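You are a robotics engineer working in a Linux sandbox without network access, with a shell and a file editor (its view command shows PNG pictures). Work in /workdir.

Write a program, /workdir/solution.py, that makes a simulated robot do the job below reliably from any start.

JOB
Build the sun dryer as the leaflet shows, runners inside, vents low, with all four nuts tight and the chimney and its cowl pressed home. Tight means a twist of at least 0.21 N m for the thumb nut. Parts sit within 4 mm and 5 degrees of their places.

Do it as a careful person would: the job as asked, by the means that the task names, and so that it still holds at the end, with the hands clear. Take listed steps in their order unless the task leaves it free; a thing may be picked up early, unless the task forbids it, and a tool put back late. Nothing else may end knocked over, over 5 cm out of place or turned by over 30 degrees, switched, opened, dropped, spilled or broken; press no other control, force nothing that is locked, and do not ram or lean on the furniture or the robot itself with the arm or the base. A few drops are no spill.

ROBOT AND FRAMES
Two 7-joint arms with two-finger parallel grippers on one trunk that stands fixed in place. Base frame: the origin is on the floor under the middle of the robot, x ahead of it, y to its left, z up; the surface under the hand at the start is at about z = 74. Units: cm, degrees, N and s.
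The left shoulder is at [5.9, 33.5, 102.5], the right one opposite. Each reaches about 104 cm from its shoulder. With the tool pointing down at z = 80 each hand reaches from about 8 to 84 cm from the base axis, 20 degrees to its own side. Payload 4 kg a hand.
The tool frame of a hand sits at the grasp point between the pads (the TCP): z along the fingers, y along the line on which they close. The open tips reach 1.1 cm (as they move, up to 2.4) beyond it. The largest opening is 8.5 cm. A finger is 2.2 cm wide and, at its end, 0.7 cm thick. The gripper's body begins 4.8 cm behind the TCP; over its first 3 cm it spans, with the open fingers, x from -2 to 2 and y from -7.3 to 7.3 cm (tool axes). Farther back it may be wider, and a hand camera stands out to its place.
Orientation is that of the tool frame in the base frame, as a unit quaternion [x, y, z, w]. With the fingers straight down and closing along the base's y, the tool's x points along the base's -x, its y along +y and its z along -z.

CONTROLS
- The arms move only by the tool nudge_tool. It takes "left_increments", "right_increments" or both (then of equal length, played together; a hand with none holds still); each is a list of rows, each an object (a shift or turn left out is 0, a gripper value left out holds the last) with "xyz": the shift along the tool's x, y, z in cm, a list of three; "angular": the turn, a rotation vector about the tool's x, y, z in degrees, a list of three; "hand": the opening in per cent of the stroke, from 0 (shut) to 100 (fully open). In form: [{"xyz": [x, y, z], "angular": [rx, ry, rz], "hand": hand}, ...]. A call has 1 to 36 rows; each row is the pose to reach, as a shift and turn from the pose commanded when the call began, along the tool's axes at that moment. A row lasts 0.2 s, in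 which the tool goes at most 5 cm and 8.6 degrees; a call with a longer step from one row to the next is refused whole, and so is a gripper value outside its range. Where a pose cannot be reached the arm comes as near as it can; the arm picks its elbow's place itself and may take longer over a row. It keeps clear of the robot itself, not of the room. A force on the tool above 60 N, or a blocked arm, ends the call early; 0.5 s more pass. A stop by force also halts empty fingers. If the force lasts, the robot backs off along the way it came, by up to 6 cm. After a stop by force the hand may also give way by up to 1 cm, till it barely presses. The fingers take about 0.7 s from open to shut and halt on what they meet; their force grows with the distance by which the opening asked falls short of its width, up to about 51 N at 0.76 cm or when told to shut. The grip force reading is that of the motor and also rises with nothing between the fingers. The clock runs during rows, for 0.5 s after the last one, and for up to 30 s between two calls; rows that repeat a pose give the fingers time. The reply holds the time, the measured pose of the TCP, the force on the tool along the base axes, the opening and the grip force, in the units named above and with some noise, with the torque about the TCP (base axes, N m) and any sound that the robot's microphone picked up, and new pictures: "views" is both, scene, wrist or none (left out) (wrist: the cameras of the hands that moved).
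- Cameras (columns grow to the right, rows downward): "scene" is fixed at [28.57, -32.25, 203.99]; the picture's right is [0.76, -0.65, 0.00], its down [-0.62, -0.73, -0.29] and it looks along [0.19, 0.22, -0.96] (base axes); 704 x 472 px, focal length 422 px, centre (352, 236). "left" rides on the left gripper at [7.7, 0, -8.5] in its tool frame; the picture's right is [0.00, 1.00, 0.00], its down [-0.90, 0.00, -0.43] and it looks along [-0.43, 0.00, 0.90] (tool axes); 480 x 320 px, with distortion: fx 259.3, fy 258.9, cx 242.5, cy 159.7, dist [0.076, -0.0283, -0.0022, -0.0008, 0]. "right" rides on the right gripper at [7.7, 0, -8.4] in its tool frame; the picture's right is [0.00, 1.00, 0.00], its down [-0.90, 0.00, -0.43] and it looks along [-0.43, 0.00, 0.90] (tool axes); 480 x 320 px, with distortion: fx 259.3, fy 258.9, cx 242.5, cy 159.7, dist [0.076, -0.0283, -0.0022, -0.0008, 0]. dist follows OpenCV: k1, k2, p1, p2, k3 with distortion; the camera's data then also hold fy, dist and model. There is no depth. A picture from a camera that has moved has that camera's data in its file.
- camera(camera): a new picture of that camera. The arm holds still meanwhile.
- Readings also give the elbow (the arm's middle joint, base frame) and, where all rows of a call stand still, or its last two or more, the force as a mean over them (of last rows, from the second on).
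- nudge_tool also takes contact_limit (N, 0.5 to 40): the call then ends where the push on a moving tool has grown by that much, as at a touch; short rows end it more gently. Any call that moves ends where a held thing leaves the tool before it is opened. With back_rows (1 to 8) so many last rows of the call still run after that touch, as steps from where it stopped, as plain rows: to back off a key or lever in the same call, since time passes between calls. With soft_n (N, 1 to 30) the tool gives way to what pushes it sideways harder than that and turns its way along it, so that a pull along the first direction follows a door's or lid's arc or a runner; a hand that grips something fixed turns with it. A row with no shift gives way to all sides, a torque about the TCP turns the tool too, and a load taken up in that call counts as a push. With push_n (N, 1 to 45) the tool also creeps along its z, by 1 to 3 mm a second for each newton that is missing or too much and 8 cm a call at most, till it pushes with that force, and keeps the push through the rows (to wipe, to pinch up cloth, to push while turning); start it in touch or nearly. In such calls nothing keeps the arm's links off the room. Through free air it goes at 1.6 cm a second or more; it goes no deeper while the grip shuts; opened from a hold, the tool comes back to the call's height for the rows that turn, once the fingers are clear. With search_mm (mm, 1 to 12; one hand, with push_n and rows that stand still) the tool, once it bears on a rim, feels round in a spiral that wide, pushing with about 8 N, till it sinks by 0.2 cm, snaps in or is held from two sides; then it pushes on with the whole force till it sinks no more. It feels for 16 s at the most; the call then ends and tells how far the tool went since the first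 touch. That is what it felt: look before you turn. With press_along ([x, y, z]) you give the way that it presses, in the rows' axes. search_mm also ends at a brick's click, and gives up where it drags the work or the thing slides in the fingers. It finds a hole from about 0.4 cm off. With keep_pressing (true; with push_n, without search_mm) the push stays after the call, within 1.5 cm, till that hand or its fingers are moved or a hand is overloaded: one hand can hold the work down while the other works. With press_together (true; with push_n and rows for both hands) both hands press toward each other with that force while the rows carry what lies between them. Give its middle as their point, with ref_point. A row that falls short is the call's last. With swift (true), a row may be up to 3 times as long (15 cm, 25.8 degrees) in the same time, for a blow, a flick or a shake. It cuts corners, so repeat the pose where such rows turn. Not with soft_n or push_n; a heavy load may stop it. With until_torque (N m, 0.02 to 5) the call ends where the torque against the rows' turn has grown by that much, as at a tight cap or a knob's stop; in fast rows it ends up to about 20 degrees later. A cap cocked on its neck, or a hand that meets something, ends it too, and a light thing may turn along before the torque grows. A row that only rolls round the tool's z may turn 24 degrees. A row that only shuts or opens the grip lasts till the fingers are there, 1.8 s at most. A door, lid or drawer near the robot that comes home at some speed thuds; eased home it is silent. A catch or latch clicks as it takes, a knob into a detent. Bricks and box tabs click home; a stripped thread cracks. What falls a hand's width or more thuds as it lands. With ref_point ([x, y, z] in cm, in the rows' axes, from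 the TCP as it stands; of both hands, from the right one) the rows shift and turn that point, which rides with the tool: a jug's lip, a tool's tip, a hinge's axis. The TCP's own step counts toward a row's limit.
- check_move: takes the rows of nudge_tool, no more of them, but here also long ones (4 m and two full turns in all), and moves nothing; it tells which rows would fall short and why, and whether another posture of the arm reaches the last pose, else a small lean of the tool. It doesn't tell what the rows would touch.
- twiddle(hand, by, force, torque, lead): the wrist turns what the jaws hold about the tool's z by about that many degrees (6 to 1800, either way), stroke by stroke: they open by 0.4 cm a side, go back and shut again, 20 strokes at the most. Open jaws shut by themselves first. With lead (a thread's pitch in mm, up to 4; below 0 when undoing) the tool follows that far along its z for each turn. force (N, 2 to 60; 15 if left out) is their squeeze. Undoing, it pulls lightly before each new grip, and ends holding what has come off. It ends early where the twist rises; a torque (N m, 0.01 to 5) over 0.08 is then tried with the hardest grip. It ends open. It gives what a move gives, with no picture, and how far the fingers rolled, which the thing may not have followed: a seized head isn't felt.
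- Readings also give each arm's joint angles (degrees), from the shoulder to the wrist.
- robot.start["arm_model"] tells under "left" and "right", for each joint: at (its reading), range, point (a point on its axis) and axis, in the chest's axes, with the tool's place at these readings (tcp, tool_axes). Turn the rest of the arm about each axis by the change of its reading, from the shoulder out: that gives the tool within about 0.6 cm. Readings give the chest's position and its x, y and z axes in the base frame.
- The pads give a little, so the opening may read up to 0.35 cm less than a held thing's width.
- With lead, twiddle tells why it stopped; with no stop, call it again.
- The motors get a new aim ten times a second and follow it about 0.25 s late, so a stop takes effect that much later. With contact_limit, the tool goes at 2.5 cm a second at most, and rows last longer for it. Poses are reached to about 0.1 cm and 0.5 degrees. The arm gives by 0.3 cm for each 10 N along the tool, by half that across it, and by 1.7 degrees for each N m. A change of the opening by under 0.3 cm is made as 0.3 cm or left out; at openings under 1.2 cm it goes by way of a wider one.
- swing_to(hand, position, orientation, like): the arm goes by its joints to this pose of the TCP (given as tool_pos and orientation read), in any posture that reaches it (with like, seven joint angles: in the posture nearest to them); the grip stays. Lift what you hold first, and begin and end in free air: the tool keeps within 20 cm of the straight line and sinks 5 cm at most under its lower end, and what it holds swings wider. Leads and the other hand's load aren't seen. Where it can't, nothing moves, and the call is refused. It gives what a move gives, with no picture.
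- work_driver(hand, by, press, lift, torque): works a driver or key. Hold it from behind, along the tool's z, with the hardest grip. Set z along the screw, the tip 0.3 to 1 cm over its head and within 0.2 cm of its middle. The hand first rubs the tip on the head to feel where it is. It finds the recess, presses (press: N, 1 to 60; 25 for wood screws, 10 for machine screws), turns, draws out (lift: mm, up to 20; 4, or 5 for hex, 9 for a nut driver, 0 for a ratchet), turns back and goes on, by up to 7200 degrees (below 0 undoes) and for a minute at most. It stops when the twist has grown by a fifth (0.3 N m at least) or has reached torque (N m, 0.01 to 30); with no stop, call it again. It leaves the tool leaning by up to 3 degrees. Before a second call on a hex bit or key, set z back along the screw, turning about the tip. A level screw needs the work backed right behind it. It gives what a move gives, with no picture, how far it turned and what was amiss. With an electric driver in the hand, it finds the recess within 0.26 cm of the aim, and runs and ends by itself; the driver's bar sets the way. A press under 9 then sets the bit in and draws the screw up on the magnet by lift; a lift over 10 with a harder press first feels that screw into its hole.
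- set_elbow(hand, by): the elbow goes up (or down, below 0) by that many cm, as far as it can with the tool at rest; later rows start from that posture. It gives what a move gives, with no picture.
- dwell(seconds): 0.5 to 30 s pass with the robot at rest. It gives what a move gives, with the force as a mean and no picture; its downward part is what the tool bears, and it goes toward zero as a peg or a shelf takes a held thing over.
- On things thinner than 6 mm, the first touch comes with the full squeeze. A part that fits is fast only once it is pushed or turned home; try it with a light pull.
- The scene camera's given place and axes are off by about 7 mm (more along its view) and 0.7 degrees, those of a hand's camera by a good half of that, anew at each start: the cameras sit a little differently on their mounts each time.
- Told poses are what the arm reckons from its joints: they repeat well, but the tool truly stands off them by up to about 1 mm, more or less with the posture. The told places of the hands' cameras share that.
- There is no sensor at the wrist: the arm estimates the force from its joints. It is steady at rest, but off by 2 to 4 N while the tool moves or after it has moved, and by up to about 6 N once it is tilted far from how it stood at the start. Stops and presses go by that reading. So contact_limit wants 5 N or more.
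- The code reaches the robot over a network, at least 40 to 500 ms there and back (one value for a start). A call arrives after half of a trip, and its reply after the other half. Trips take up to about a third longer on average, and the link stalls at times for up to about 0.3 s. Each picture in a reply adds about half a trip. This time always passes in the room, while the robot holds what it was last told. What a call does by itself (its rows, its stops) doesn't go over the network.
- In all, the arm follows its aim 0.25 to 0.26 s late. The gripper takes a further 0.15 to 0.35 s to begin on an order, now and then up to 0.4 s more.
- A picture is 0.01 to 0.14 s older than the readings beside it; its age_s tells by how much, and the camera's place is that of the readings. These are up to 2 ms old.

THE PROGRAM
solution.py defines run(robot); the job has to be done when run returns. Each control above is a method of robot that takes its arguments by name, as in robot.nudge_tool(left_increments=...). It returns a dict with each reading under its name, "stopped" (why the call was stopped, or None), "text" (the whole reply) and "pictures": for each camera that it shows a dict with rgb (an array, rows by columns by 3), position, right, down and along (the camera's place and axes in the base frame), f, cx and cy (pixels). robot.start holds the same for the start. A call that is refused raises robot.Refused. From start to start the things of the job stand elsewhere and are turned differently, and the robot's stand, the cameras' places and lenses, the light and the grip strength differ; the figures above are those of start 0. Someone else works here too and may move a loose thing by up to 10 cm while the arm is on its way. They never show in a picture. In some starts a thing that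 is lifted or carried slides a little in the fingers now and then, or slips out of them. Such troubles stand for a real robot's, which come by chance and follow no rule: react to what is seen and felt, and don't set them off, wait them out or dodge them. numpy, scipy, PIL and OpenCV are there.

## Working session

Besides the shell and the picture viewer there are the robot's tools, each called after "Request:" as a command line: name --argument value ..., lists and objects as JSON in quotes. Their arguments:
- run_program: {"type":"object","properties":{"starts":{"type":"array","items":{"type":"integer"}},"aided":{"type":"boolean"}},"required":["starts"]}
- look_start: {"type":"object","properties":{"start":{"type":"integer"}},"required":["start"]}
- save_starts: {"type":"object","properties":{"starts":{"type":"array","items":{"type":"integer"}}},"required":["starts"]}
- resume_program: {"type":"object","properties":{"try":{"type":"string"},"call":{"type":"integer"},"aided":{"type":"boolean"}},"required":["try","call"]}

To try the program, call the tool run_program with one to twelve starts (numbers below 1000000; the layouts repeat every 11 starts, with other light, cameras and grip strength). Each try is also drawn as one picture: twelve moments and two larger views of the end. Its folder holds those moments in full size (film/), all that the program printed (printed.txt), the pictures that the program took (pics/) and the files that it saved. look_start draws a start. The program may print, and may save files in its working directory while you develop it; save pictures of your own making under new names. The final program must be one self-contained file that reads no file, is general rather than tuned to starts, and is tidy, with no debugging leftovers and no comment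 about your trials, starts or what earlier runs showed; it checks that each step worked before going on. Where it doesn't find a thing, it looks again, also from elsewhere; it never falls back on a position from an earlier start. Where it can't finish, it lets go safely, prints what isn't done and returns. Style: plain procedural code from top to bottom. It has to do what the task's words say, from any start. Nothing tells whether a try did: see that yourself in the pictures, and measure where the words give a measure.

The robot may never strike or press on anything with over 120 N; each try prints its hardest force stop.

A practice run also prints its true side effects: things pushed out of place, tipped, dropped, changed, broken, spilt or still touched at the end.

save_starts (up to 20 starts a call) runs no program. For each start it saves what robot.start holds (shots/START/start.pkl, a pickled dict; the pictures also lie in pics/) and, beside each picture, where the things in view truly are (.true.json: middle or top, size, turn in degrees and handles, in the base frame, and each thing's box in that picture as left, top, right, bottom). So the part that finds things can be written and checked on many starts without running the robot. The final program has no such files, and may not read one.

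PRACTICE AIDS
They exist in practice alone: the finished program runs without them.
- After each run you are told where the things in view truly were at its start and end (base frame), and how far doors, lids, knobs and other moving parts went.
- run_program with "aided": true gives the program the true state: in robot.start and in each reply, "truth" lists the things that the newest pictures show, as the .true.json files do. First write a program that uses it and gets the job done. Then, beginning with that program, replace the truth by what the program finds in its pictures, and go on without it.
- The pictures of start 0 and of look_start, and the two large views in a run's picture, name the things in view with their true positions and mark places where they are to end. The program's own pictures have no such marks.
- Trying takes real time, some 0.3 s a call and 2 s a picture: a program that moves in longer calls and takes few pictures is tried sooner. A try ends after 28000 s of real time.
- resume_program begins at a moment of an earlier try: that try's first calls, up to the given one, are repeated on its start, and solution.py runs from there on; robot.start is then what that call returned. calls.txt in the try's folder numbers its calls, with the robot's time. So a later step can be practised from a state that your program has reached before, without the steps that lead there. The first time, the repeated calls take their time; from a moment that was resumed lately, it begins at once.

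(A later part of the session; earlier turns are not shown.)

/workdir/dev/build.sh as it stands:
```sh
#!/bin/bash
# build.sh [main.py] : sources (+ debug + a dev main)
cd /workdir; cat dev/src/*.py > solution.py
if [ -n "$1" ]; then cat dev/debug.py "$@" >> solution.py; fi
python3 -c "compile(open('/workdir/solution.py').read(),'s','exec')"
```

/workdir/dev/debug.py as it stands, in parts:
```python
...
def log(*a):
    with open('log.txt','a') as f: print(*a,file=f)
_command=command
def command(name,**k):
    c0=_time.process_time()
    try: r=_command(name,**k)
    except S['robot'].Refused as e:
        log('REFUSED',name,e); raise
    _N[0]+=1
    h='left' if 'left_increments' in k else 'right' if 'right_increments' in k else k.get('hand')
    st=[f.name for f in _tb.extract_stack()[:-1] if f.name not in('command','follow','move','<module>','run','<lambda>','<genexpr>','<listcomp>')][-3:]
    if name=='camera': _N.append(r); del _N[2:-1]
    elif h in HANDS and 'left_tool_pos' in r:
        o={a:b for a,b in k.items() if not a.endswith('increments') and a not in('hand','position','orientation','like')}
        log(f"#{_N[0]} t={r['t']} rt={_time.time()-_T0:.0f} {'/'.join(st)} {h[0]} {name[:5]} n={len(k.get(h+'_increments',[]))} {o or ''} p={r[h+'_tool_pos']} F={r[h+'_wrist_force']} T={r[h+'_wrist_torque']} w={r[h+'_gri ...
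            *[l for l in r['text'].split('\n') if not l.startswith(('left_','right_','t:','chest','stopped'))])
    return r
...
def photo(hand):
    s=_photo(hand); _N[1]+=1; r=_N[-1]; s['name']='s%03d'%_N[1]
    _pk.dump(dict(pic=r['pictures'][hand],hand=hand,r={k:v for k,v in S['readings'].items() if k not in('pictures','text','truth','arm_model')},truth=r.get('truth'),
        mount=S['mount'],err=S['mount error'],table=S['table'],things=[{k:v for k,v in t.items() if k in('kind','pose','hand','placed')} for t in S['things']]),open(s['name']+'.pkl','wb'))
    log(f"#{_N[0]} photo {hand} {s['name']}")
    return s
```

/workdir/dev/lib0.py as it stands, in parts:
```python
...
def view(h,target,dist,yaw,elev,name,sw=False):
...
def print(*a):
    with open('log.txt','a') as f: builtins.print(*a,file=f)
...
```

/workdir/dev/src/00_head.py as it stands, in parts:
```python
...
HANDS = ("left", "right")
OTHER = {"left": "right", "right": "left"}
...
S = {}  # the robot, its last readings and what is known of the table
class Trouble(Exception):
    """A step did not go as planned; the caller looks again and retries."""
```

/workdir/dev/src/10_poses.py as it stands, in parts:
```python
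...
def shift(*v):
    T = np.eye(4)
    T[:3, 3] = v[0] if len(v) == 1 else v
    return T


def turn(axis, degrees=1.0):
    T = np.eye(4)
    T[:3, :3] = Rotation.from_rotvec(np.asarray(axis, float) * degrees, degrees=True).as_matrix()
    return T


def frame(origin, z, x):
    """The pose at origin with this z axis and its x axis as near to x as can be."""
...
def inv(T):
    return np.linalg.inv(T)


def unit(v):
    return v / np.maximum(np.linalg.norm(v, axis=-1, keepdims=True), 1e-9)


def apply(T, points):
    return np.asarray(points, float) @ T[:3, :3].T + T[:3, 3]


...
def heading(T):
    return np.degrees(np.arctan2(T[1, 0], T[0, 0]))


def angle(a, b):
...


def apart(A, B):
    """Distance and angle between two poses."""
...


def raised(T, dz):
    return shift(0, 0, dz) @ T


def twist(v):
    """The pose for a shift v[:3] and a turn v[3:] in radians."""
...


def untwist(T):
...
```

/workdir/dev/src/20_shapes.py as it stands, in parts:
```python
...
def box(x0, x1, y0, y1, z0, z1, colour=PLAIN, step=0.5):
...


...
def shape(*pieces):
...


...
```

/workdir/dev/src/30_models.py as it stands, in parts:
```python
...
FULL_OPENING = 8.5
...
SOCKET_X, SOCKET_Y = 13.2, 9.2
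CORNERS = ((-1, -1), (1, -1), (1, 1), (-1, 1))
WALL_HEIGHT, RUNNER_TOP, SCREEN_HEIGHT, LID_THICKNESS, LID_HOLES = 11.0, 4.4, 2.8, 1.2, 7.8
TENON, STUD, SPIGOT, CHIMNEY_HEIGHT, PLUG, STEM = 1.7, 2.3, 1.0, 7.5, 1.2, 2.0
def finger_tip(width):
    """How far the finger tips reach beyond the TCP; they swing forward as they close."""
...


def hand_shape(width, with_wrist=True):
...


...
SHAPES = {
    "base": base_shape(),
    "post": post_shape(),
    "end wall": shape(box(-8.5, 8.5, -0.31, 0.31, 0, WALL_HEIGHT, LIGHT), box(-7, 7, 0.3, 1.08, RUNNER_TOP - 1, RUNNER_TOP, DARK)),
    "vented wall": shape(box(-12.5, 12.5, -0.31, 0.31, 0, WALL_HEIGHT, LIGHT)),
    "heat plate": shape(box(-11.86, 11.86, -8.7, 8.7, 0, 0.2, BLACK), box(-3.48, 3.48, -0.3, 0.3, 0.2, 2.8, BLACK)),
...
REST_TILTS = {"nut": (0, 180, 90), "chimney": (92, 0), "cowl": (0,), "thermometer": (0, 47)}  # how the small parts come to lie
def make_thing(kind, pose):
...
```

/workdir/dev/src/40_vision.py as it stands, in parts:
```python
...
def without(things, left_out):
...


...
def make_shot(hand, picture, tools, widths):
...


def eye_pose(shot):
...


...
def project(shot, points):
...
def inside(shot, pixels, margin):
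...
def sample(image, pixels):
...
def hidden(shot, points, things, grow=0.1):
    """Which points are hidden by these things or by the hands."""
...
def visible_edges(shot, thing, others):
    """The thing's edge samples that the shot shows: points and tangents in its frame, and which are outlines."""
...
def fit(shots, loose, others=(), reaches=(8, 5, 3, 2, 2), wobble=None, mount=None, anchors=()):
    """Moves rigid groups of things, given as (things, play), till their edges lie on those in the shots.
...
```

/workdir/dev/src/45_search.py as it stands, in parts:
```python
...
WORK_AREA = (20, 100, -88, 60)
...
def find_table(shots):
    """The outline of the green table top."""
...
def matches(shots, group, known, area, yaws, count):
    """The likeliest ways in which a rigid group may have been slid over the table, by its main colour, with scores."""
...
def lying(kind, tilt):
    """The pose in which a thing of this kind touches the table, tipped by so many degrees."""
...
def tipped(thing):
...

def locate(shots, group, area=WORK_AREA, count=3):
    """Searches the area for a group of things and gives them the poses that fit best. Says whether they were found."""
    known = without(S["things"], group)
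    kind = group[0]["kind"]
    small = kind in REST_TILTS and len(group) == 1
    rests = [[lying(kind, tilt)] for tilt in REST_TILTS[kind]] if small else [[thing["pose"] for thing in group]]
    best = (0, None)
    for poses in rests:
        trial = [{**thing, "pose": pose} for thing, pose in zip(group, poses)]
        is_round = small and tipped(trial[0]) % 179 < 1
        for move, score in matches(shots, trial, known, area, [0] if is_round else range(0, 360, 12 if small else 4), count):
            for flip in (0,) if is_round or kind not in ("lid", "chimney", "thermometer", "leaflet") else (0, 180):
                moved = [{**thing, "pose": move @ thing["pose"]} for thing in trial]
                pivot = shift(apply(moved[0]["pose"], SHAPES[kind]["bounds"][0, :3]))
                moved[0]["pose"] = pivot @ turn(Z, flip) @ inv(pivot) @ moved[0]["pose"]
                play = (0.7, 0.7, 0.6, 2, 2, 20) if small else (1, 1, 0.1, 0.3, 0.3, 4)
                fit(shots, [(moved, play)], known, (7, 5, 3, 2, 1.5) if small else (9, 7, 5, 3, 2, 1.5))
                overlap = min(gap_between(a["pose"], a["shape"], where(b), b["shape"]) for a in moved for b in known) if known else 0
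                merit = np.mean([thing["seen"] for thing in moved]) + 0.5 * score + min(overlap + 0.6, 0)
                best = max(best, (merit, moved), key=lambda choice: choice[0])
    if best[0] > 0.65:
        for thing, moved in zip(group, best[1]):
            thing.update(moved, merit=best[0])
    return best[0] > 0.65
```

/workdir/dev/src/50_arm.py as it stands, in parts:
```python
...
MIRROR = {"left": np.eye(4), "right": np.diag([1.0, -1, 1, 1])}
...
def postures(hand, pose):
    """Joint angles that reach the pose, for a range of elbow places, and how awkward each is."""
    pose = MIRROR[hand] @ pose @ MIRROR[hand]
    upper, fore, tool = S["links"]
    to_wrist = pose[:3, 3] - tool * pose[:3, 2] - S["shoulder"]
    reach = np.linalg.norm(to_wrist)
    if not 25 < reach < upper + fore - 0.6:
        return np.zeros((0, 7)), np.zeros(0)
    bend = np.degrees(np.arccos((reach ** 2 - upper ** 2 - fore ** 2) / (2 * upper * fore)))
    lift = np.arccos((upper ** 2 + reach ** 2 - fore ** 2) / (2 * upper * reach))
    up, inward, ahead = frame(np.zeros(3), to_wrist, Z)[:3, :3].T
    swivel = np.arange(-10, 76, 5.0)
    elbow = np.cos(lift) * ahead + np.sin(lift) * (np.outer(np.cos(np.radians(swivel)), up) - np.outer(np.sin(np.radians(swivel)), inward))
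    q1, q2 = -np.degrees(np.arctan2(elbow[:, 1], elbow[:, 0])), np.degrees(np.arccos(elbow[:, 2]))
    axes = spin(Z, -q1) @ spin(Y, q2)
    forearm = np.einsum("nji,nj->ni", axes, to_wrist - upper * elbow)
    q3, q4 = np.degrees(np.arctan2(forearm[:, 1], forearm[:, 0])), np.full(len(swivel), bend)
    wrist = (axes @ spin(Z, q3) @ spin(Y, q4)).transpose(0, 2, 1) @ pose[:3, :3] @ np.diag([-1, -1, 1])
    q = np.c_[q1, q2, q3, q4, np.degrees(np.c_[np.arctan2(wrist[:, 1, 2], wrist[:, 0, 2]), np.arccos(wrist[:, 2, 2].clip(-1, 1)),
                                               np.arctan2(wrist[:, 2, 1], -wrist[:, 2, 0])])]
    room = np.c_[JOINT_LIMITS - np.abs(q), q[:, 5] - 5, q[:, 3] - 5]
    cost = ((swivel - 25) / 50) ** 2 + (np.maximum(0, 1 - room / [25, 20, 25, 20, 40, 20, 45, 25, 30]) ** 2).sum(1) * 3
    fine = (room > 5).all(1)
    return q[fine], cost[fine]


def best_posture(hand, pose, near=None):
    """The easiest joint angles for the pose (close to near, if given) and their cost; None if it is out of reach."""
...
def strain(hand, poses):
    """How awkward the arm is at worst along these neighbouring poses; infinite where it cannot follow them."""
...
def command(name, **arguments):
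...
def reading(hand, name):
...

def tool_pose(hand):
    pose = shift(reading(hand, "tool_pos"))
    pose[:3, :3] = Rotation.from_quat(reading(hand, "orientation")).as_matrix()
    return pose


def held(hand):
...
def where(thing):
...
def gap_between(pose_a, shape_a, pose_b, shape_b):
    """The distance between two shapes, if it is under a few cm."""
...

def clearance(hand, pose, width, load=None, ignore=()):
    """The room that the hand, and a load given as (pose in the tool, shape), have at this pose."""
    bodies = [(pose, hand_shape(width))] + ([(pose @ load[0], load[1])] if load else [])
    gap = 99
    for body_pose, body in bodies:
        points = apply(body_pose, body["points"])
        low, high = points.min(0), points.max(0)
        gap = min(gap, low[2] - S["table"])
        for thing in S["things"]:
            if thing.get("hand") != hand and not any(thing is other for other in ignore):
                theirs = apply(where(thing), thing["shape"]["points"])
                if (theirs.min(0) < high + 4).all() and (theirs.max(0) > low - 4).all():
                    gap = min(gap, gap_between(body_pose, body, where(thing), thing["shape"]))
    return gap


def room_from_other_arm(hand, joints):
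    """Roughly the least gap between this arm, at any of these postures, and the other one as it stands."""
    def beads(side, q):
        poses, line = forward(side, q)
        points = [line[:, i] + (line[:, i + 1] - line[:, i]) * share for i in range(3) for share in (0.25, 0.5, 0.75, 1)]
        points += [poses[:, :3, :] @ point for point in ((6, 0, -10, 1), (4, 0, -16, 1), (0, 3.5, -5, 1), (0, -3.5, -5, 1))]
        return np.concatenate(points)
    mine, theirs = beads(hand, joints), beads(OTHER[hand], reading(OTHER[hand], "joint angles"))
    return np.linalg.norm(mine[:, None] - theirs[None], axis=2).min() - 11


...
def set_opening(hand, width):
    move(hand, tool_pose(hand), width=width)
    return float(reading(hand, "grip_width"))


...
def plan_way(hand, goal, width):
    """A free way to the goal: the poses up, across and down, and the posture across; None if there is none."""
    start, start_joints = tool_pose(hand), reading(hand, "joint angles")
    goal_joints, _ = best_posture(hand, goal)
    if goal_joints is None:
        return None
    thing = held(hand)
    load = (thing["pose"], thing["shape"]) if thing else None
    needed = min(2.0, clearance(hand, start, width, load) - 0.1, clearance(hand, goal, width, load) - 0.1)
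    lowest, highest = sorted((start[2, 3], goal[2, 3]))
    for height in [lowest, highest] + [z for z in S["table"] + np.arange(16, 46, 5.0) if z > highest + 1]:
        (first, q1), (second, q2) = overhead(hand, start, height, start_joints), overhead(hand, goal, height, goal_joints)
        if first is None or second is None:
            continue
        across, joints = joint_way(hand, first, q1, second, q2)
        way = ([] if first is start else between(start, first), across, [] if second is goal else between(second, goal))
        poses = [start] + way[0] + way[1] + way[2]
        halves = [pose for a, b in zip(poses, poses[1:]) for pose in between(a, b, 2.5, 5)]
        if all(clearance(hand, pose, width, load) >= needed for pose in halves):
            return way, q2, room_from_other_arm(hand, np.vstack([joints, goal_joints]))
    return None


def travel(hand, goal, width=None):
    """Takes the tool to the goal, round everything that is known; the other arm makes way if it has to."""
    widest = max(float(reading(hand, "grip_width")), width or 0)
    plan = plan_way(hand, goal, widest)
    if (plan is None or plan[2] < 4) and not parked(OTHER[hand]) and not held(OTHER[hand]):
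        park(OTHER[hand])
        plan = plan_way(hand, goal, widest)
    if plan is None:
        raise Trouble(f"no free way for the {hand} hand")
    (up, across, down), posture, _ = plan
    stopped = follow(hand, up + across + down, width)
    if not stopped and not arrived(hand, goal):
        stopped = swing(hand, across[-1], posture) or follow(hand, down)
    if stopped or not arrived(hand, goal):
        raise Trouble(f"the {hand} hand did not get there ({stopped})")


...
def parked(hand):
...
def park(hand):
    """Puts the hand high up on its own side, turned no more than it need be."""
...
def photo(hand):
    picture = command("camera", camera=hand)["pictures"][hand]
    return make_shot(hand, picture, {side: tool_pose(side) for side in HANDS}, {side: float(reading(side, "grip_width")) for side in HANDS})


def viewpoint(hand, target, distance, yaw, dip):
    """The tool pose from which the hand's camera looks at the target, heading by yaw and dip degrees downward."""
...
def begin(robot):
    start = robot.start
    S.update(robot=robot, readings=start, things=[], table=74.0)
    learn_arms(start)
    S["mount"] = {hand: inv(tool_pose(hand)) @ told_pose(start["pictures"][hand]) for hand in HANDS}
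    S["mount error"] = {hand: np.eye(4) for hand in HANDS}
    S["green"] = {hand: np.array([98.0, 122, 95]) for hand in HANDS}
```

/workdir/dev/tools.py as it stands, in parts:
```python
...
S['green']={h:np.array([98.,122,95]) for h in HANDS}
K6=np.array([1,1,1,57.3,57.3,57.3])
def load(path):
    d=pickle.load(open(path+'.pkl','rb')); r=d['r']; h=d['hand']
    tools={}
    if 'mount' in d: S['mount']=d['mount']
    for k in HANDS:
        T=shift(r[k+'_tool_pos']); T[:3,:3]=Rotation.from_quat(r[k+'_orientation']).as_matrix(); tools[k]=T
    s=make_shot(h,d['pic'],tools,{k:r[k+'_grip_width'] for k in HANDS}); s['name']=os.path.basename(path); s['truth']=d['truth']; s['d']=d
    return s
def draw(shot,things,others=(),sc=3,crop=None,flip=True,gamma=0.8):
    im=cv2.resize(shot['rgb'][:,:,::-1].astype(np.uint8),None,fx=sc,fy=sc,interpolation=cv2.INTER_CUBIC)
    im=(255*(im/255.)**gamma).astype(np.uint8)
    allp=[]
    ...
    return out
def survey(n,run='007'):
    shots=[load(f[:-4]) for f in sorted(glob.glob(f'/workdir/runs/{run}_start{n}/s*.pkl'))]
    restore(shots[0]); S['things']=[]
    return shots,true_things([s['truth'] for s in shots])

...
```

```bash
cd /workdir; cat > dev/src/60_survey.py <<'EOF'
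# ---------------------------------------------------------------- the survey

# Views for the left hand: the point looked at, distance, heading and dip. The right hand has them mirrored.
MIDLINE = -10
VIEWS = (((50, 2), 44, 0, 75), ((72, 16), 44, 0, 65), ((66, 44), 46, 35, 70), ((42, 44), 48, 60, 80), ((33, 13), 46, 90, 85))
BASE_VIEWS = ((34, 110, 88), (32, 190, 80))
STEADY = (0.05, 0.05, 0.05, 0.1, 0.1, 0.1)  # how far a camera may be from where its arm reckons


def virtual_shot(hand, pose):
    """A shot as the hand would take it from this pose, without the picture."""
    tools = {hand: pose, OTHER[hand]: tool_pose(OTHER[hand])}
    return {**S["last shot"][hand], "told": pose @ S["mount"][hand], "tools": tools, "wobble": np.eye(4),
            "widths": {hand: FULL_OPENING, OTHER[hand]: opening_of(OTHER[hand])}}


def best_views(hand, subjects, target, distances, dips, taken=()):
    """Tool poses from which the hand sees much of the subjects, the best first; unlike the views already taken."""
    views = []
    for distance, dip, yaw in itertools.product(distances, dips, range(0, 360, 30)):
        pose = viewpoint(hand, target, distance, yaw, dip)
        joints, cost = best_posture(hand, pose)
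        if joints is None or room_from_other_arm(hand, joints) < 5 or clearance(hand, pose, FULL_OPENING) < 2.5:
            continue
        shot = virtual_shot(hand, pose)
        counts = [len(visible_edges(shot, subject, S["things"])[0]) for subject in subjects]
        sight = unit(target - eye_pose(shot)[:3, 3])
        novelty = min([40] + [angle(sight, target - eye_pose(other)[:3, 3]) for other in taken])
        trip = max(apart(pose, tool_pose(hand))[0] / 4, abs(joints[6] - reading(hand, "joint angles")[6]) / 8)
        views.append((np.mean(np.log(np.add(counts, 1) / distance)) + novelty / 30 - 0.1 * cost - 0.012 * trip, pose))
    return sorted(views, key=lambda view: -view[0])


def look_at(subjects, target, hands=HANDS, distances=(28, 38), dips=(45, 65, 90), taken=()):
    """A shot of the subjects by a free hand; None if no hand gets a view."""
    views = [(merit, hand, pose) for hand in hands if not held(hand) for merit, pose in best_views(hand, subjects, target, distances, dips, taken)[:3]]
    for _, hand, pose in sorted(views, key=lambda view: -view[0]):
        try:
            travel(hand, pose, FULL_OPENING, make_way=False)
            return photo(hand)
        except Trouble:
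            pass
    return None


def middle_of(things):
    return np.mean([apply(where(thing), thing["shape"]["bounds"][0, :3]) for thing in things], 0)


def around(point, radius):
    return point[0] - radius, point[0] + radius, point[1] - radius, point[1] + radius


def sweep(hand, views):
    shots = []
    for point, distance, yaw, dip in views:
        try:
            travel(hand, viewpoint(hand, np.r_[point, S["table"]], distance, yaw * MIRROR[hand][1, 1], dip), FULL_OPENING)
            shots.append(photo(hand))
        except Trouble:
            pass
    return shots


def sweep_table(hand):
    return sweep(hand, [((x, MIDLINE + y * MIRROR[hand][1, 1]), *rest) for (x, y), *rest in VIEWS])


def find_base(shots):
    """Finds the base, with its x to the robot's right, and by it how the cameras truly sit on the hands."""
    base = make_thing("base", shift(0, 0, S["table"] + BASE_HEIGHT))
    for move, _ in matches(shots, [base], [], WORK_AREA, range(-180, 0, 4), 1):
        base["pose"] = move @ base["pose"]
        fit(shots, [([base], (1, 1, 0.03, 0.1, 0.1, 3))], [], (12, 8, 5, 3, 2, 2), STEADY, (0.4, 0.4, 0.4, 1, 1, 1))
    if base.get("seen", 0) < 0.7:
        raise Trouble("the base is not to be seen")
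    return base


def stand_posts(shots, posts):
    """Turns each post so that its x and y point to the grooves, which look dark from above."""
    for post in posts:
        brightness = np.zeros(4)
        spots = np.array([(0.92, 0, WALL_HEIGHT), (0, 0.92, WALL_HEIGHT), (-0.92, 0, WALL_HEIGHT), (0, -0.92, WALL_HEIGHT)])
        for shot in shots:
            points = apply(post["pose"], spots)
            pixels = project(shot, points)
            if inside(shot, pixels, 3).all() and not hidden(shot, points + 0.2 * Z, without(S["things"], [post])).any():
                tone = sample(shot["contrast"], pixels) @ [1, 1, 1]
                brightness += (tone - tone.mean()) / np.linalg.norm(points[0] - eye_pose(shot)[:3, 3]) ** 2
        post["pose"] = post["pose"] @ turn(Z, 90 * np.argmin(brightness + np.roll(brightness, -1)))


def kit():
    """The things to be found, as rigid groups, in the order in which they are best searched for."""
    def standing(kind, y=0.0, z=0.0):
        return make_thing(kind, shift(0, y, S["table"] + z))
    return ([[standing(kind)] for kind in ("lid", "heat plate", "screen", "screen", "leaflet")]
            + [[standing("post", y, 2.6) for y in (-7.8, -2.6, 2.6, 7.8)],
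               [standing(kind, y, 0.8) for kind, y in (("end wall", 5.1), ("end wall", 1.7), ("vented wall", -1.7), ("vented wall", -5.1))]]
            + [[standing(kind)] for kind in ("nut", "nut", "nut", "nut", "chimney", "cowl", "thermometer", "nut stand", "block")])


def add_rack(kind, row):
    """Adds the rack in which a row of things stands; they move with it."""
    along = (row[0]["pose"] - row[-1]["pose"])[:3, 3]
    feet = np.mean([thing["pose"][:3, 3] for thing in row], 0)
    rack = make_thing(kind, frame(np.r_[feet[:2], S["table"]], Z, np.cross(along, Z)))
    for thing in row:
        thing["rack"] = rack
    S["things"].append(rack)


def survey():
    """Looks the table over with both hands and notes what stands where."""
    S["things"] = [{"kind": "unknown", "shape": shape(box(*WORK_AREA, 0, 17)), "pose": shift(0, 0, S["table"])}]
    shots = []
    for hand in HANDS:
        shots += sweep_table(hand)
        find_table(shots)
        centre = matches(shots, [make_thing("base", shift(0, 0, S["table"] + BASE_HEIGHT))], [], WORK_AREA, range(0, 180, 6), 1)
        shots += sweep(hand, [(move[:2, 3], *view) for move, _ in centre for view in BASE_VIEWS])
    S["things"] = [find_base(shots)]
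    S["base"] = S["things"][0]
    S["base"]["placed"] = True
    S["missing"] = []
    for group in kit():
        if locate(shots, group):
            S["things"] += group
        else:
            S["missing"].append(group)
    return shots


EOF
python3 - <<'EOF'
p='/workdir/dev/src/30_models.py'; s=open(p).read()
s=s.replace("WALL_HEIGHT, RUNNER_TOP, SCREEN_HEIGHT, LID_THICKNESS, LID_HOLES = 11.0,","BASE_HEIGHT, WALL_HEIGHT, RUNNER_TOP, SCREEN_HEIGHT, LID_THICKNESS, LID_HOLES = 2.4, 11.0,")
open(p,'w').write(s)
EOF
cat > dev/t.py <<'EOF'
from tools import *
for n in (0,1,2,3,4,5,7,8,9,10):
    shots,th=survey(n); find_table(shots)
    f,S['mount error']=pickle.load(open(f'/workdir/view/found{n}.pk','rb')); S['things']=[make_thing(*t) for t in f]
    posts=[t for t in S['things'] if t['kind']=='post']
    stand_posts(shots,posts)
    fit(shots,[([p],(.2,.2,.1,1,1,3)) for p in posts],S['things'],(3,2,2,1.5),wobble=STEADY)
    print(n,[(round(heading(p['pose'])),round(p['seen'],2),round(tipped(p),1),round(p['pose'][2,3],2)) for p in posts])
EOF
cd dev; sed -i 's/^def survey(n/def survey_data(n/' tools.py; sed -i 's/survey(n)/survey_data(n)/' t.py; python3 t.py
```

```text
0 [(-90, np.float64(0.94), np.float64(0.2), np.float64(76.48)), (-89, np.float64(0.95), np.float64(0.3), np.float64(76.49)), (-90, np.float64(0.94), np.float64(0.2), np.float64(76.51)), (-89, np.float64(0.88), np.float64(0.5), np.float64(76.51))]
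1 [(-90, np.float64(0.93), np.float64(0.1), np.float64(76.5)), (-90, np.float64(0.94), np.float64(0.1), np.float64(76.47)), (-90, np.float64(0.96), np.float64(0.2), np.float64(76.53)), (-90, np.float64(0.9), np.float64(0.2), np.float64(76.53))]
2 [(-99, np.float64(0.92), np.float64(0.2), np.float64(76.65)), (-99, np.float64(0.94), np.float64(0.1), np.float64(76.67)), (-98, np.float64(0.94), np.float64(0.1), np.float64(76.64)), (-100, np.float64(0.91), np.float64(0.2), np.float64(76.65))]
3 [(-86, np.float64(0.91), np.float64(0.2), np.float64(76.79)), (-86, np.float64(0.94), np.float64(0.3), np.float64(76.77)), (-86, np.float64(0.93), np.float64(0.3), np.float64(76.74)), (-85, np.float64(0.94), np.float64(0.4), np.float64(76.72))]
4 [(-93, np.float64(0.94), np.float64(0.1), np.float64(76.61)), (-93, np.float64(0.87), np.float64(0.1), np.float64(76.6)), (-94, np.float64(0.94), np.float64(0.1), np.float64(76.59)), (-93, np.float64(0.95), np.float64(0.0), np.float64(76.59))]
5 [(-85, np.float64(0.88), np.float64(0.2), np.float64(76.84)), (-86, np.float64(0.91), np.float64(0.1), np.float64(76.84)), (-86, np.float64(0.9), np.float64(0.3), np.float64(76.82)), (-86, np.float64(0.92), np.float64(0.1), np.float64(76.84))]
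7 [(-98, np.float64(0.92), np.float64(0.2), np.float64(76.64)), (-98, np.float64(0.91), np.float64(0.2), np.float64(76.62)), (-98, np.float64(0.94), np.float64(0.1), np.float64(76.62)), (-99, np.float64(0.88), np.float64(0.2), np.float64(76.63))]
8 [(-88, np.float64(0.93), np.float64(0.1), np.float64(76.61)), (-88, np.float64(0.96), np.float64(0.1), np.float64(76.58)), (-89, np.float64(0.93), np.float64(0.1), np.float64(76.58)), (-89, np.float64(0.91), np.float64(0.1), np.float64(76.55))]
9 [(-95, np.float64(0.95), np.float64(0.1), np.float64(76.77)), (-94, np.float64(0.95), np.float64(0.1), np.float64(76.78)), (-95, np.float64(0.9), np.float64(0.2), np.float64(76.79)), (-95, np.float64(0.9), np.float64(0.2), np.float64(76.81))]
10 [(96, np.float64(0.58), np.float64(0.1), np.float64(76.8)), (-85, np.float64(0.9), np.float64(0.0), np.float64(76.79)), (-84, np.float64(0.93), np.float64(0.2), np.float64(76.78)), (-85, np.float64(0.94), np.float64(0.3), np.float64(76.75))]
```

```bash
cd /workdir; python3 - <<'EOF'
p='/workdir/dev/src/60_survey.py'; s=open(p).read()
a=s.index('def stand_posts'); b=s.index('def kit(')
s=s[:a]+s[b:]
a=s.index('def add_rack'); b=s.index('def survey(')
s=s[:a]+'''def add_rack(row):
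    """Adds the rack in which a row of things stands, and measures each of them by itself."""
    along = (row[0]["pose"] - row[-1]["pose"])[:3, 3]
    feet = np.mean([thing["pose"][:3, 3] for thing in row], 0)
    rack = make_thing(row[0]["kind"].split()[-1] + " rack", frame(np.r_[feet[:2], S["table"]], Z, np.cross(along, Z)))
    for thing in row:
        thing["rack"] = rack
    S["things"].append(rack)


def find(group, shots):
    """Finds a group of things in the shots, or failing that in closer ones, and adds it to what is known."""
    found = locate(shots, group)
    if len(group) > 1:
        for move, _ in matches(shots, group, S["things"], WORK_AREA, range(0, 360, 6), 1):
            guess = group if found else [{**thing, "pose": move @ thing["pose"]} for thing in group]
            S["things"] += guess
            for _ in range(0 if found and group[0]["merit"] > 0.9 else 2):
                shots += filter(None, [look_at(guess, middle_of(guess), dips=(55, 70), taken=shots[-1:])])
                found = False
            S["things"] = without(S["things"], guess)
            found = found or locate(shots, group, around(middle_of(guess), 8))
    if found:
        S["things"] += group
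        if len(group) > 1:
            add_rack(group)
            for thing in group:
                measure(shots, thing)
    return found


'''+s[b:]
a=s.index('    S["missing"] = []')
s=s[:a]+'''    for group in kit():
        find(group, shots)


'''
open(p,'w').write(s)

p='/workdir/dev/src/45_search.py'; s=open(p).read()
a=s.index('def locate(')
s=s[:a]+'''def variants(thing):
    """The poses of the thing that its colours do not tell from the one that it has."""
    pivot = shift(apply(thing["pose"], thing["shape"]["bounds"][0, :3]))
    yaws = {"post": (0, 90, 180, 270), "lid": (0, 180), "leaflet": (0, 180)}.get(thing["kind"], (0, 180) if 20 < tipped(thing) < 160 else (0,))
    return [pivot @ turn(Z, yaw) @ inv(pivot) @ thing["pose"] for yaw in yaws]


def play_of(thing):
    """How far a thing that has been found may be from where it is taken to be."""
    if thing["kind"] in REST_TILTS:
        return 0.7, 0.7, 0.6, 2, 2, 20
    return (0.4, 0.4, 0.05, 1.5, 1.5, 3) if "rack" in thing else (1, 1, 0.05, 0.2, 0.2, 4)


def measure(shots, thing, reaches=(7, 5, 3, 2, 1.5)):
    """Fits a thing on the table to the shots, in each of its variants. Gives the share of its outline that was seen."""
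    trials = [{**thing, "pose": pose} for pose in variants(thing)]
    for trial in trials:
        fit(shots, [([trial], play_of(thing))], without(S["things"], [thing]), reaches)
    thing.update(max(trials, key=lambda trial: trial["seen"] + 0.05 * (trial is trials[0])))
    return thing["seen"]


def locate(shots, group, area=WORK_AREA, count=3):
    """Searches the area for a group of things and gives them the poses that fit best. Says whether they were found."""
    everything, known = S["things"], without(S["things"], group)
    S["things"] = known
    kind = group[0]["kind"]
    rests = [[lying(kind, tilt)] for tilt in REST_TILTS[kind]] if kind in REST_TILTS else [[thing["pose"] for thing in group]]
    best = (0, None)
    for poses in rests:
        start = [{**thing, "pose": pose} for thing, pose in zip(group, poses)]
        yaws = range(0, 360, 4) if kind not in REST_TILTS else range(0, 360, 12) if 20 < tipped(start[0]) < 160 else [0]
        for move, score in matches(shots, start, known, area, yaws, count):
            trial = [{**thing, "pose": move @ thing["pose"]} for thing in start]
            if len(trial) > 1:
                fit(shots, [(trial, (1, 1, 0.05, 0.2, 0.2, 4))], known, (9, 7, 5, 3, 2, 1.5))
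            else:
                measure(shots, trial[0], (9, 7, 5, 3, 2, 1.5))
            overlap = min(gap_between(a["pose"], a["shape"], where(b), b["shape"]) for a in trial for b in known)
            merit = np.mean([thing["seen"] for thing in trial]) + 0.5 * score + min(overlap + 0.6, 0)
            best = max(best, (merit, trial), key=lambda choice: choice[0])
    S["things"] = everything
    if best[0] > 0.75:
        for thing, trial in zip(group, best[1]):
            thing.update(trial, merit=best[0])
    return best[0] > 0.75


'''
open(p,'w').write(s)

p='/workdir/dev/src/50_arm.py'; s=open(p).read()
s=s.replace('''def tool_pose(hand):''','''def opening_of(hand):
    return float(reading(hand, "grip_width"))


def tool_pose(hand):''')
s=s.replace('float(reading(hand, "grip_width"))','opening_of(hand)').replace('def opening_of(hand):\n    return opening_of(hand)','def opening_of(hand):\n    return float(reading(hand, "grip_width"))')
s=s.replace('''    return make_shot(hand, picture, {side: tool_pose(side) for side in HANDS}, {side: float(reading(side, "grip_width")) for side in HANDS})''','''    S["last shot"][hand] = make_shot(hand, picture, {side: tool_pose(side) for side in HANDS}, {side: opening_of(side) for side in HANDS})
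    return S["last shot"][hand]''')
s=s.replace('''    S["green"] = {''','''    S["last shot"] = {}
    S["green"] = {''')
a=s.index('def clearance('); b=s.index('def room_from_other_arm')
s=s[:a]+'''def clearance(hand, pose, width, load=None, ignore=(), with_other_hand=False):
    """The room that the hand, and a load given as (pose in the tool, shape), have at this pose."""
    obstacles = [(where(thing), thing["shape"]) for thing in without(S["things"], ignore) if thing.get("hand") != hand]
    if with_other_hand:
        obstacles.append((tool_pose(OTHER[hand]), hand_shape(opening_of(OTHER[hand]))))
    middles = np.array([apply(place, body["bounds"][0, :3]) for place, body in obstacles])
    halves = np.array([np.abs(place[:3, :3]) @ body["bounds"][0, 3:6] for place, body in obstacles])
    gap = 99
    for place, body in [(pose, hand_shape(width))] + ([(pose @ load[0], load[1])] if load else []):
        points = apply(place, body["points"])
        low, high = points.min(0), points.max(0)
        gap = min(gap, low[2] - S["table"])
        for i in np.flatnonzero(((middles - halves < high + 3) & (middles + halves > low - 3)).all(1)):
            gap = min(gap, gap_between(place, body, *obstacles[i]))
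    return gap


'''+s[b:]
s=s.replace('''        if all(clearance(hand, pose, width, load) >= needed for pose in halves):
            return way, q2, room_from_other_arm(hand, np.vstack([joints, goal_joints]))''','''        if all(clearance(hand, pose, width, load, with_other_hand=True) >= needed for pose in halves):
            return way, q2, room_from_other_arm(hand, np.vstack([joints, goal_joints]))''')
s=s.replace('''def travel(hand, goal, width=None):''','''def travel(hand, goal, width=None, make_way=True):''')
s=s.replace('''    if (plan is None or plan[2] < 4) and not parked(OTHER[hand]) and not held(OTHER[hand]):
        park(OTHER[hand])
        plan = plan_way(hand, goal, widest)
    if plan is None:''','''    if (plan is None or plan[2] < 4) and make_way and not parked(OTHER[hand]):
        park(OTHER[hand])
        plan = plan_way(hand, goal, widest)
    if plan is None or plan[2] < 0:''')
s=s.replace("cost = ((swivel - 25) / 50) ** 2","cost = ((swivel - 10) / 40) ** 2")
open(p,'w').write(s)
EOF
cat > dev/src/70_handling.py <<'EOF'
# ---------------------------------------------------------------- taking and placing

EIGHT_WAYS = [turn(Z, yaw)[:3, 0] for yaw in range(0, 360, 45)]
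# For each part: the points to grip, the lines along which to close, its width there and how deep the tips may go.
GRIPS = {
    "post": ([(0, 0, 9.2)], [X, Y, -X, -Y], 2.4, (1.5,)),
    "end wall": ([(0, 0, 9.7)], [Y, -Y], 0.6, (1.6, 1.0)),
    "vented wall": ([(x, 0, 9.7) for x in (0, -3, 3)], [Y, -Y], 0.6, (1.6, 1.0)),
    "heat plate": ([(0, 0, 1.7)], [Y, -Y], 0.6, (1.15, 0.85, 0.55)),
    "screen": ([(0, y, 1.9) for y in (0, -2, 2)], [X, -X], 1.4, (1.3, 0.9)),
    "lid": ([(0, 0, 2.7)], [Y, -Y], 1.55, (1.15, 0.85, 0.55)),
    "nut": ([(0, 0, 1.05)], EIGHT_WAYS, 2.7, (0.75, 0.45, 0.15)),
    "chimney": ([(0, 0, 5.6), (0, 0, 4.0)], EIGHT_WAYS, 3.2, (1.1, 0.7)),
    "cowl": ([(0, 0, 2.8)], EIGHT_WAYS, 4.8, (1.0, 0.7)),
    "thermometer": ([(0, 0, 2.7)], EIGHT_WAYS, 4.0, (0.5,)),
}
SPARE = 1.5  # how much wider than a part the fingers open
SYMMETRY = {"post": 360, "end wall": 360, "vented wall": 180, "heat plate": 180, "screen": 180, "lid": 360}


@functools.cache
def grasps(kind):
    """Tool poses in the part's frame at which the open fingers do not touch it, each with a penalty."""
    points, lines, width, depths = GRIPS[kind]
    tilts = range(-180, 180, 15) if kind == "nut" else range(-50, 51, 10)
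    result = []
    for (i, point), line, tilt, (j, depth) in itertools.product(enumerate(points), lines, tilts, enumerate(depths)):
        grasp = shift(point) @ turn(line, tilt) @ frame(0 * Z, -Z, np.cross(line, -Z)) @ shift(0, 0, depth - finger_tip(width))
        if gap_between(grasp, hand_shape(width + 0.7), np.eye(4), SHAPES[kind]) > 0.2:
            result.append((grasp, 0.5 * (i > 0) + 0.4 * j))
    return result


def slant(pose):
    return angle(pose[:3, 2], -Z)


def transfers(thing, targets, entry, steepest, pose=None, hands=HANDS):
    """Ways to take the thing and bring it down to one of the targets, as (hand, grasp, target), the best first."""
    pose = thing["pose"] if pose is None else pose
    width = GRIPS[thing["kind"]][2] + SPARE
    options = []
    for hand, (grasp, penalty) in itertools.product(hands, grasps(thing["kind"])):
        pick = pose @ grasp
        if slant(pick) > 56 or abs(pick[2, 1]) > 0.15:
            continue
        places = [(target, target @ grasp) for target in targets if slant(target @ grasp) < steepest]
        cost = penalty + (slant(pick) / 30) ** 2 + strain(hand, [pick, raised(pick, 5)]) if places else np.inf
        for target, place in places if cost < np.inf else ():
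            total = cost + (slant(place) / 20) ** 2 + strain(hand, [place, raised(place, entry + 1)])
            if total < np.inf:
                rolls = [best_posture(hand, end)[0][6] for end in (pick, place)]
                total += (abs(rolls[0] - reading(hand, "joint angles")[6]) + abs(rolls[1] - rolls[0])) / 300
                options.append((total, hand, grasp, target))
    ranked = []
    for total, hand, grasp, target in sorted(options, key=lambda option: option[0]):
        if ranked and total > min(option[0] for option in ranked):
            break
        room = min(clearance(hand, raised(end @ grasp, lift), width, ignore=[thing]) for end in (pose, target) for lift in (0, 2))
        if room > 0.12:
            ranked.append((total + 4 * max(0, 0.6 - room), hand, grasp, target))
    return sorted(ranked, key=lambda option: option[0])


def look_before_grasp(hand, thing, grasp):
    """Hovers over the grasp and measures the thing afresh."""
    for height in (12 if thing["kind"] in ("heat plate", "screen", "lid") else 7, 5, 4):
        above = raised(thing["pose"] @ grasp, height)
        if strain(hand, [thing["pose"] @ grasp, above]) < np.inf:
            break
    width = next((w for w in (FULL_OPENING, 6, 4) if clearance(hand, above, w) > 0.8), GRIPS[thing["kind"]][2] + SPARE)
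    travel(hand, above, width)
    return photo(hand)


def take(hand, thing, grasp):
    """Grips the thing, which has just been measured, and lifts it out of its place."""
    width = GRIPS[thing["kind"]][2]
    goal = thing["pose"] @ grasp
    move(hand, raised(goal, 3.6), step=1.5, width=width + SPARE)
    if move(hand, goal, step=0.45, contact_limit=9):
        move(hand, raised(tool_pose(hand), 4))
        raise Trouble(f"the fingers met something on their way to the {thing['kind']}")
    if apart(tool_pose(hand), goal)[0] > 0.12:
        move(hand, goal)
    off = inv(tool_pose(hand)) @ goal
    gripped = set_opening(hand, 0)
    if not width - 0.5 < gripped < width + 0.3:
        set_opening(hand, width + SPARE)
        move(hand, raised(tool_pose(hand), 4))
        raise Trouble(f"the fingers closed to {gripped} cm on the {thing['kind']}")
    thing.update(hand=hand, pose=twist(untwist(off) * [1, 0, 1, 0, 1, 0]) @ inv(grasp), gripped=gripped)
    way_out = (tool_pose(hand) @ thing["pose"])[:3, 2] if thing.pop("rack", None) else Z
    move(hand, shift(4 * way_out) @ tool_pose(hand), step=1.0)


def check_grip(thing):
    if abs(opening_of(thing["hand"]) - thing["gripped"]) > 0.3:
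        raise Trouble(f"the {thing['kind']} has left the fingers")


def built():
    return [thing for thing in S["things"] if thing.get("placed")]


def measure_in_hand(thing, target, watched):
    """Measures how the thing sits in the fingers and where the dryer stands, as that hand reckons it."""
    hand = thing["hand"]
    shots = [photo(hand)]
    if watched:
        shots += filter(None, [look_at([thing], (middle_of([thing]) + target[:3, 3]) / 2, [OTHER[hand]], dips=(25, 40, 55))])
    fit(shots, [(built(), (0.1, 0.1, 0.04, 0.05, 0.05, 0.3)), ([thing], (0.3, 0.02, 0.2, 0.15, 2, 0.15))], S["things"], (8, 6, 4, 3, 2, 1.5), (0.1, 0.1, 0.1, 0.2, 0.2, 0.2))
    return shots


def height_over(thing, target):
    return (where(thing) - target)[2, 3]


def press(hand, force, **options):
    down = tool_pose(hand)[:3, :3].T @ -Z
    return command("nudge_tool", **{hand + "_increments": [{}, {}]}, push_n=force, press_along=down.tolist(), **options)


def lower(thing, target, entry):
    """Lowers the thing into its place, feeling for the way in if it catches. Gives how high it stayed."""
    hand = thing["hand"]
    goal = target @ inv(thing["pose"])
    move(hand, raised(goal, entry + 0.5), step=0.5)
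    caught = move(hand, raised(goal, max(entry - 0.7, 0.1)), step=0.2, contact_limit=7)
    caught = caught or move(hand, raised(goal, -0.1), step=0.5, contact_limit=9)
    if caught and height_over(thing, target) > 0.25:
        press(hand, 12, search_mm=3)
    return height_over(thing, target)


def let_go(thing):
    hand = thing["hand"]
    thing.update(pose=where(thing), hand=None)
    set_opening(hand, GRIPS[thing["kind"]][2] + SPARE)
    move(hand, raised(tool_pose(hand), 5), step=1.5)


def fit_part(parts, places, entry, steepest=55):
    """Takes one of the parts to one of the places on the base."""
    kind = parts[0]["kind"]
    spins = [place @ turn(Z, yaw) for place in places for yaw in range(0, 360, SYMMETRY.get(kind, 45))]
    def options(thing, hands=HANDS):
        return transfers(thing, [S["base"]["pose"] @ spin for spin in spins], entry, steepest, hands=hands)[:1]
    (_, hand, grasp, target), thing = min([(way, part) for part in parts for way in options(part)], key=lambda choice: choice[0][0])
    shot = look_before_grasp(hand, thing, grasp)
    before = thing["pose"]
    measure([shot], thing)
    log('pre-grasp',kind,thing['seen'],untwist(inv(before)@thing['pose'])*K6)
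    place = inv(S["base"]["pose"]) @ target
    take(hand, thing, grasp)
    travel(hand, raised(target @ inv(thing["pose"]), entry + 1.2))
    check_grip(thing)
    before = thing["pose"], S["base"]["pose"]
    measure_in_hand(thing, target, True)
    log('in hand',thing['seen'],untwist(thing['pose']@inv(before[0]))*K6,'base',S['base']['seen'],untwist(inv(before[1])@S['base']['pose'])*K6)
    target = S["base"]["pose"] @ place
    left = lower(thing, target, entry)
    log('lowered',left,untwist(inv(target)@where(thing))*K6)
    let_go(thing)
    shot = photo(hand)
    thing["placed"] = True
    fit([shot], [([thing], (0.2, 0.2, 0.1, 1, 1, 2))], S["things"], (5, 3, 2, 1.5))
    log('placed',thing['seen'],untwist(inv(target)@where(thing))*K6)
    return next(i for i, p in enumerate(places) if apart(p, place)[0] < 0.1)


EOF
python3 - <<'EOF'
p='/workdir/dev/debug.py'; s=open(p).read()
s=s.replace("if f.name not in('command','follow','move','<module>','run',","if f.name not in('_run_module_as_main','_run_code','command','follow','move','<module>','run',")
s=s.replace("""if not l.startswith(('left_','right_','t:','chest','stopped'))""","""if not l.startswith(('left_','right_','t:','chest','stopped','left joints allow','right joints allow'))""")
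s=s.replace("""'hand','placed')}""","""'hand','placed','gripped')}""")
s+='''K6=np.array([1,1,1,57.3,57.3,57.3])
def checkpoint(name):
    d={k:v for k,v in S.items() if k not in('robot','readings')}
    _pk.dump((d,_N[0],_N[1]),open(f'state_{name}.pk','wb')); log('CHECKPOINT',name,'call',_N[0])
def resume(robot,path):
    d,_N[0],_N[1]=_pk.load(open('/workdir/runs/'+path,'rb')); S.update(d); S['robot']=robot
    S['readings']=robot.start if 'left_tool_pos' in robot.start else _command('dwell',seconds=0.5)
    for t in S['things']:
        if t['kind'] in SHAPES: t['shape']=SHAPES[t['kind']]
def inventory():
    for t in S['things']: log(t['kind'],where(t)[:3,3],'yaw %.1f tip %.1f seen %.2f'%(heading(where(t)),tipped(t),t.get('seen',0)),'placed' if t.get('placed') else '')
'''
open(p,'w').write(s)
EOF
cat > dev/m1.py <<'EOF'
def loose(kind): return [t for t in S['things'] if t['kind']==kind and not t.get('placed')]
def run(robot):
    begin(robot)
    survey(); inventory(); log('mount',[untwist(S['mount error'][h])*K6 for h in HANDS]); checkpoint('survey')
    places=[shift(SOCKET_X*x,SOCKET_Y*y,0)@turn(Z,90*i) for i,(x,y) in enumerate(CORNERS)]
    while places: places.pop(fit_part(loose('post')[:1],places,TENON))
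    checkpoint('posts')
    places=[shift(SOCKET_X*x,0,0)@turn(Z,90*x) for x in (1,-1)]
    while places: places.pop(fit_part(loose('end wall')[:1],places,WALL_HEIGHT))
    checkpoint('ends')
EOF
dev/build.sh dev/m1.py
cat > dev/t.py <<'EOF'
from tools import *
import time
n=1
shots,th=survey_data(n); find_table(shots)
f,S['mount error']=pickle.load(open(f'/workdir/view/found{n}.pk','rb')); S['things']=[make_thing(*t) for t in f]
S['base']=S['things'][0]; S['last shot']={s['hand']:s for s in shots}
t0=time.time()
for k in GRIPS: print(k,len(grasps(k)),round(time.time()-t0,1))
posts=[t for t in S['things'] if t['kind']=='post']
places=[S['base']['pose']@shift(SOCKET_X*x,SOCKET_Y*y,0)@turn(Z,90*i) for i,(x,y) in enumerate(CORNERS)]
t0=time.time()
for c,h,g,t in transfers(posts[0],places,1.7,55): print(c,h,g[:3,3],slant(g),t[:3,3])
print(time.time()-t0); t0=time.time()
v=best_views('left',posts[:1],middle_of(posts[:1]),(28,38),(45,65,90)); print(len(v),time.time()-t0)
EOF
cd dev; python3 t.py
```

```text
post 44 0.0
end wall 24 0.1
vented wall 72 0.1
heat plate 38 0.1
screen 72 0.3
lid 36 0.3
nut 576 0.6
chimney 200 0.8
cowl 176 0.9
thermometer 88 0.9
0.6620367826140321 right [ 0.     0.    10.065] 0.0 [41.951  4.307 76.24 ]
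0.14166617393493652
6 0.022333383560180664
```

Request:
run_program --starts '[1]' --aided true

```text
start 1: the program ran to its end; ended at 269 s after 134 calls; force stops 0; side effects: none; picture: runs/008_start1/film.png
truly, at the start (base frame, cm): dryer base middle [51.4, -8.6, 75.2], turned -89.0 degrees; corner post middle [51.9, -29.0, 82.4], turned -90.0 degrees; corner post middle [57.1, -29.1, 82.4], turned -90.0 degrees; corner post middle [62.3, -29.1, 82.4], turned -90.0 degrees; corner post middle [67.5, -29.1, 82.4], turned -90.0 degrees; end wall middle [68.1, -8.4, 80.3], turned 90.0 degrees; vented wall middle [75.5, -8.4, 80.3], turned -90.0 degrees; end wall middle [71.5, -8.4, 80.3], turned 90.0 degrees; vented wall middle [78.9, -8.4, 80.3], turned -90.0 degrees; heat plate middle [65.3, 30.4, 75.4], turned -177.0 degrees; drying screen middle [38.5, -50.2, 75.4], turned -86.0 degrees; drying screen middle [63.9, -53.7, 75.4], turned 110.0 degrees; glazed lid middle [38.6, 35.1, 75.9], turned -86.0 degrees; thermometer middle [32.0, -10.5, 75.7], turned -163.0 degrees; thumb nut middle [24.9, 13.3, 74.8], turned -122.0 degrees; thumb nut middle [45.6, 14.2, 74.8], turned 140.0 degrees
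truly, at the end (base frame, cm): dryer base middle [51.4, -8.6, 75.2], turned -89.0 degrees; corner post middle [41.9, 4.4, 82.2], turned -88.0 degrees; corner post middle [42.5, -22.0, 82.2], turned 1.0 degrees; corner post middle [60.3, 4.8, 82.2], turned -179.0 degrees; corner post middle [60.9, -21.7, 82.2], turned 91.0 degrees; end wall middle [51.2, 4.2, 81.9], turned -179.0 degrees; vented wall middle [75.7, -8.5, 80.3], turned -90.0 degrees; end wall middle [51.7, -21.5, 81.9], turned 1.0 degrees; vented wall middle [78.3, -8.5, 80.2], turned -90.0 degrees; heat plate middle [65.3, 30.4, 75.4], turned -177.0 degrees; drying screen middle [38.5, -50.2, 75.4], turned -86.0 degrees; drying screen middle [63.9, -53.7, 75.4], turned 110.0 degrees; glazed lid middle [38.6, 35.1, 75.9], turned -86.0 degrees; thermometer middle [32.0, -10.5, 75.7], turned -163.0 degrees; thumb nut middle [24.9, 13.3, 74.8], turned -122.0 degrees; thumb nut middle [45.6, 14.2, 74.8], turned 140.0 degrees
```

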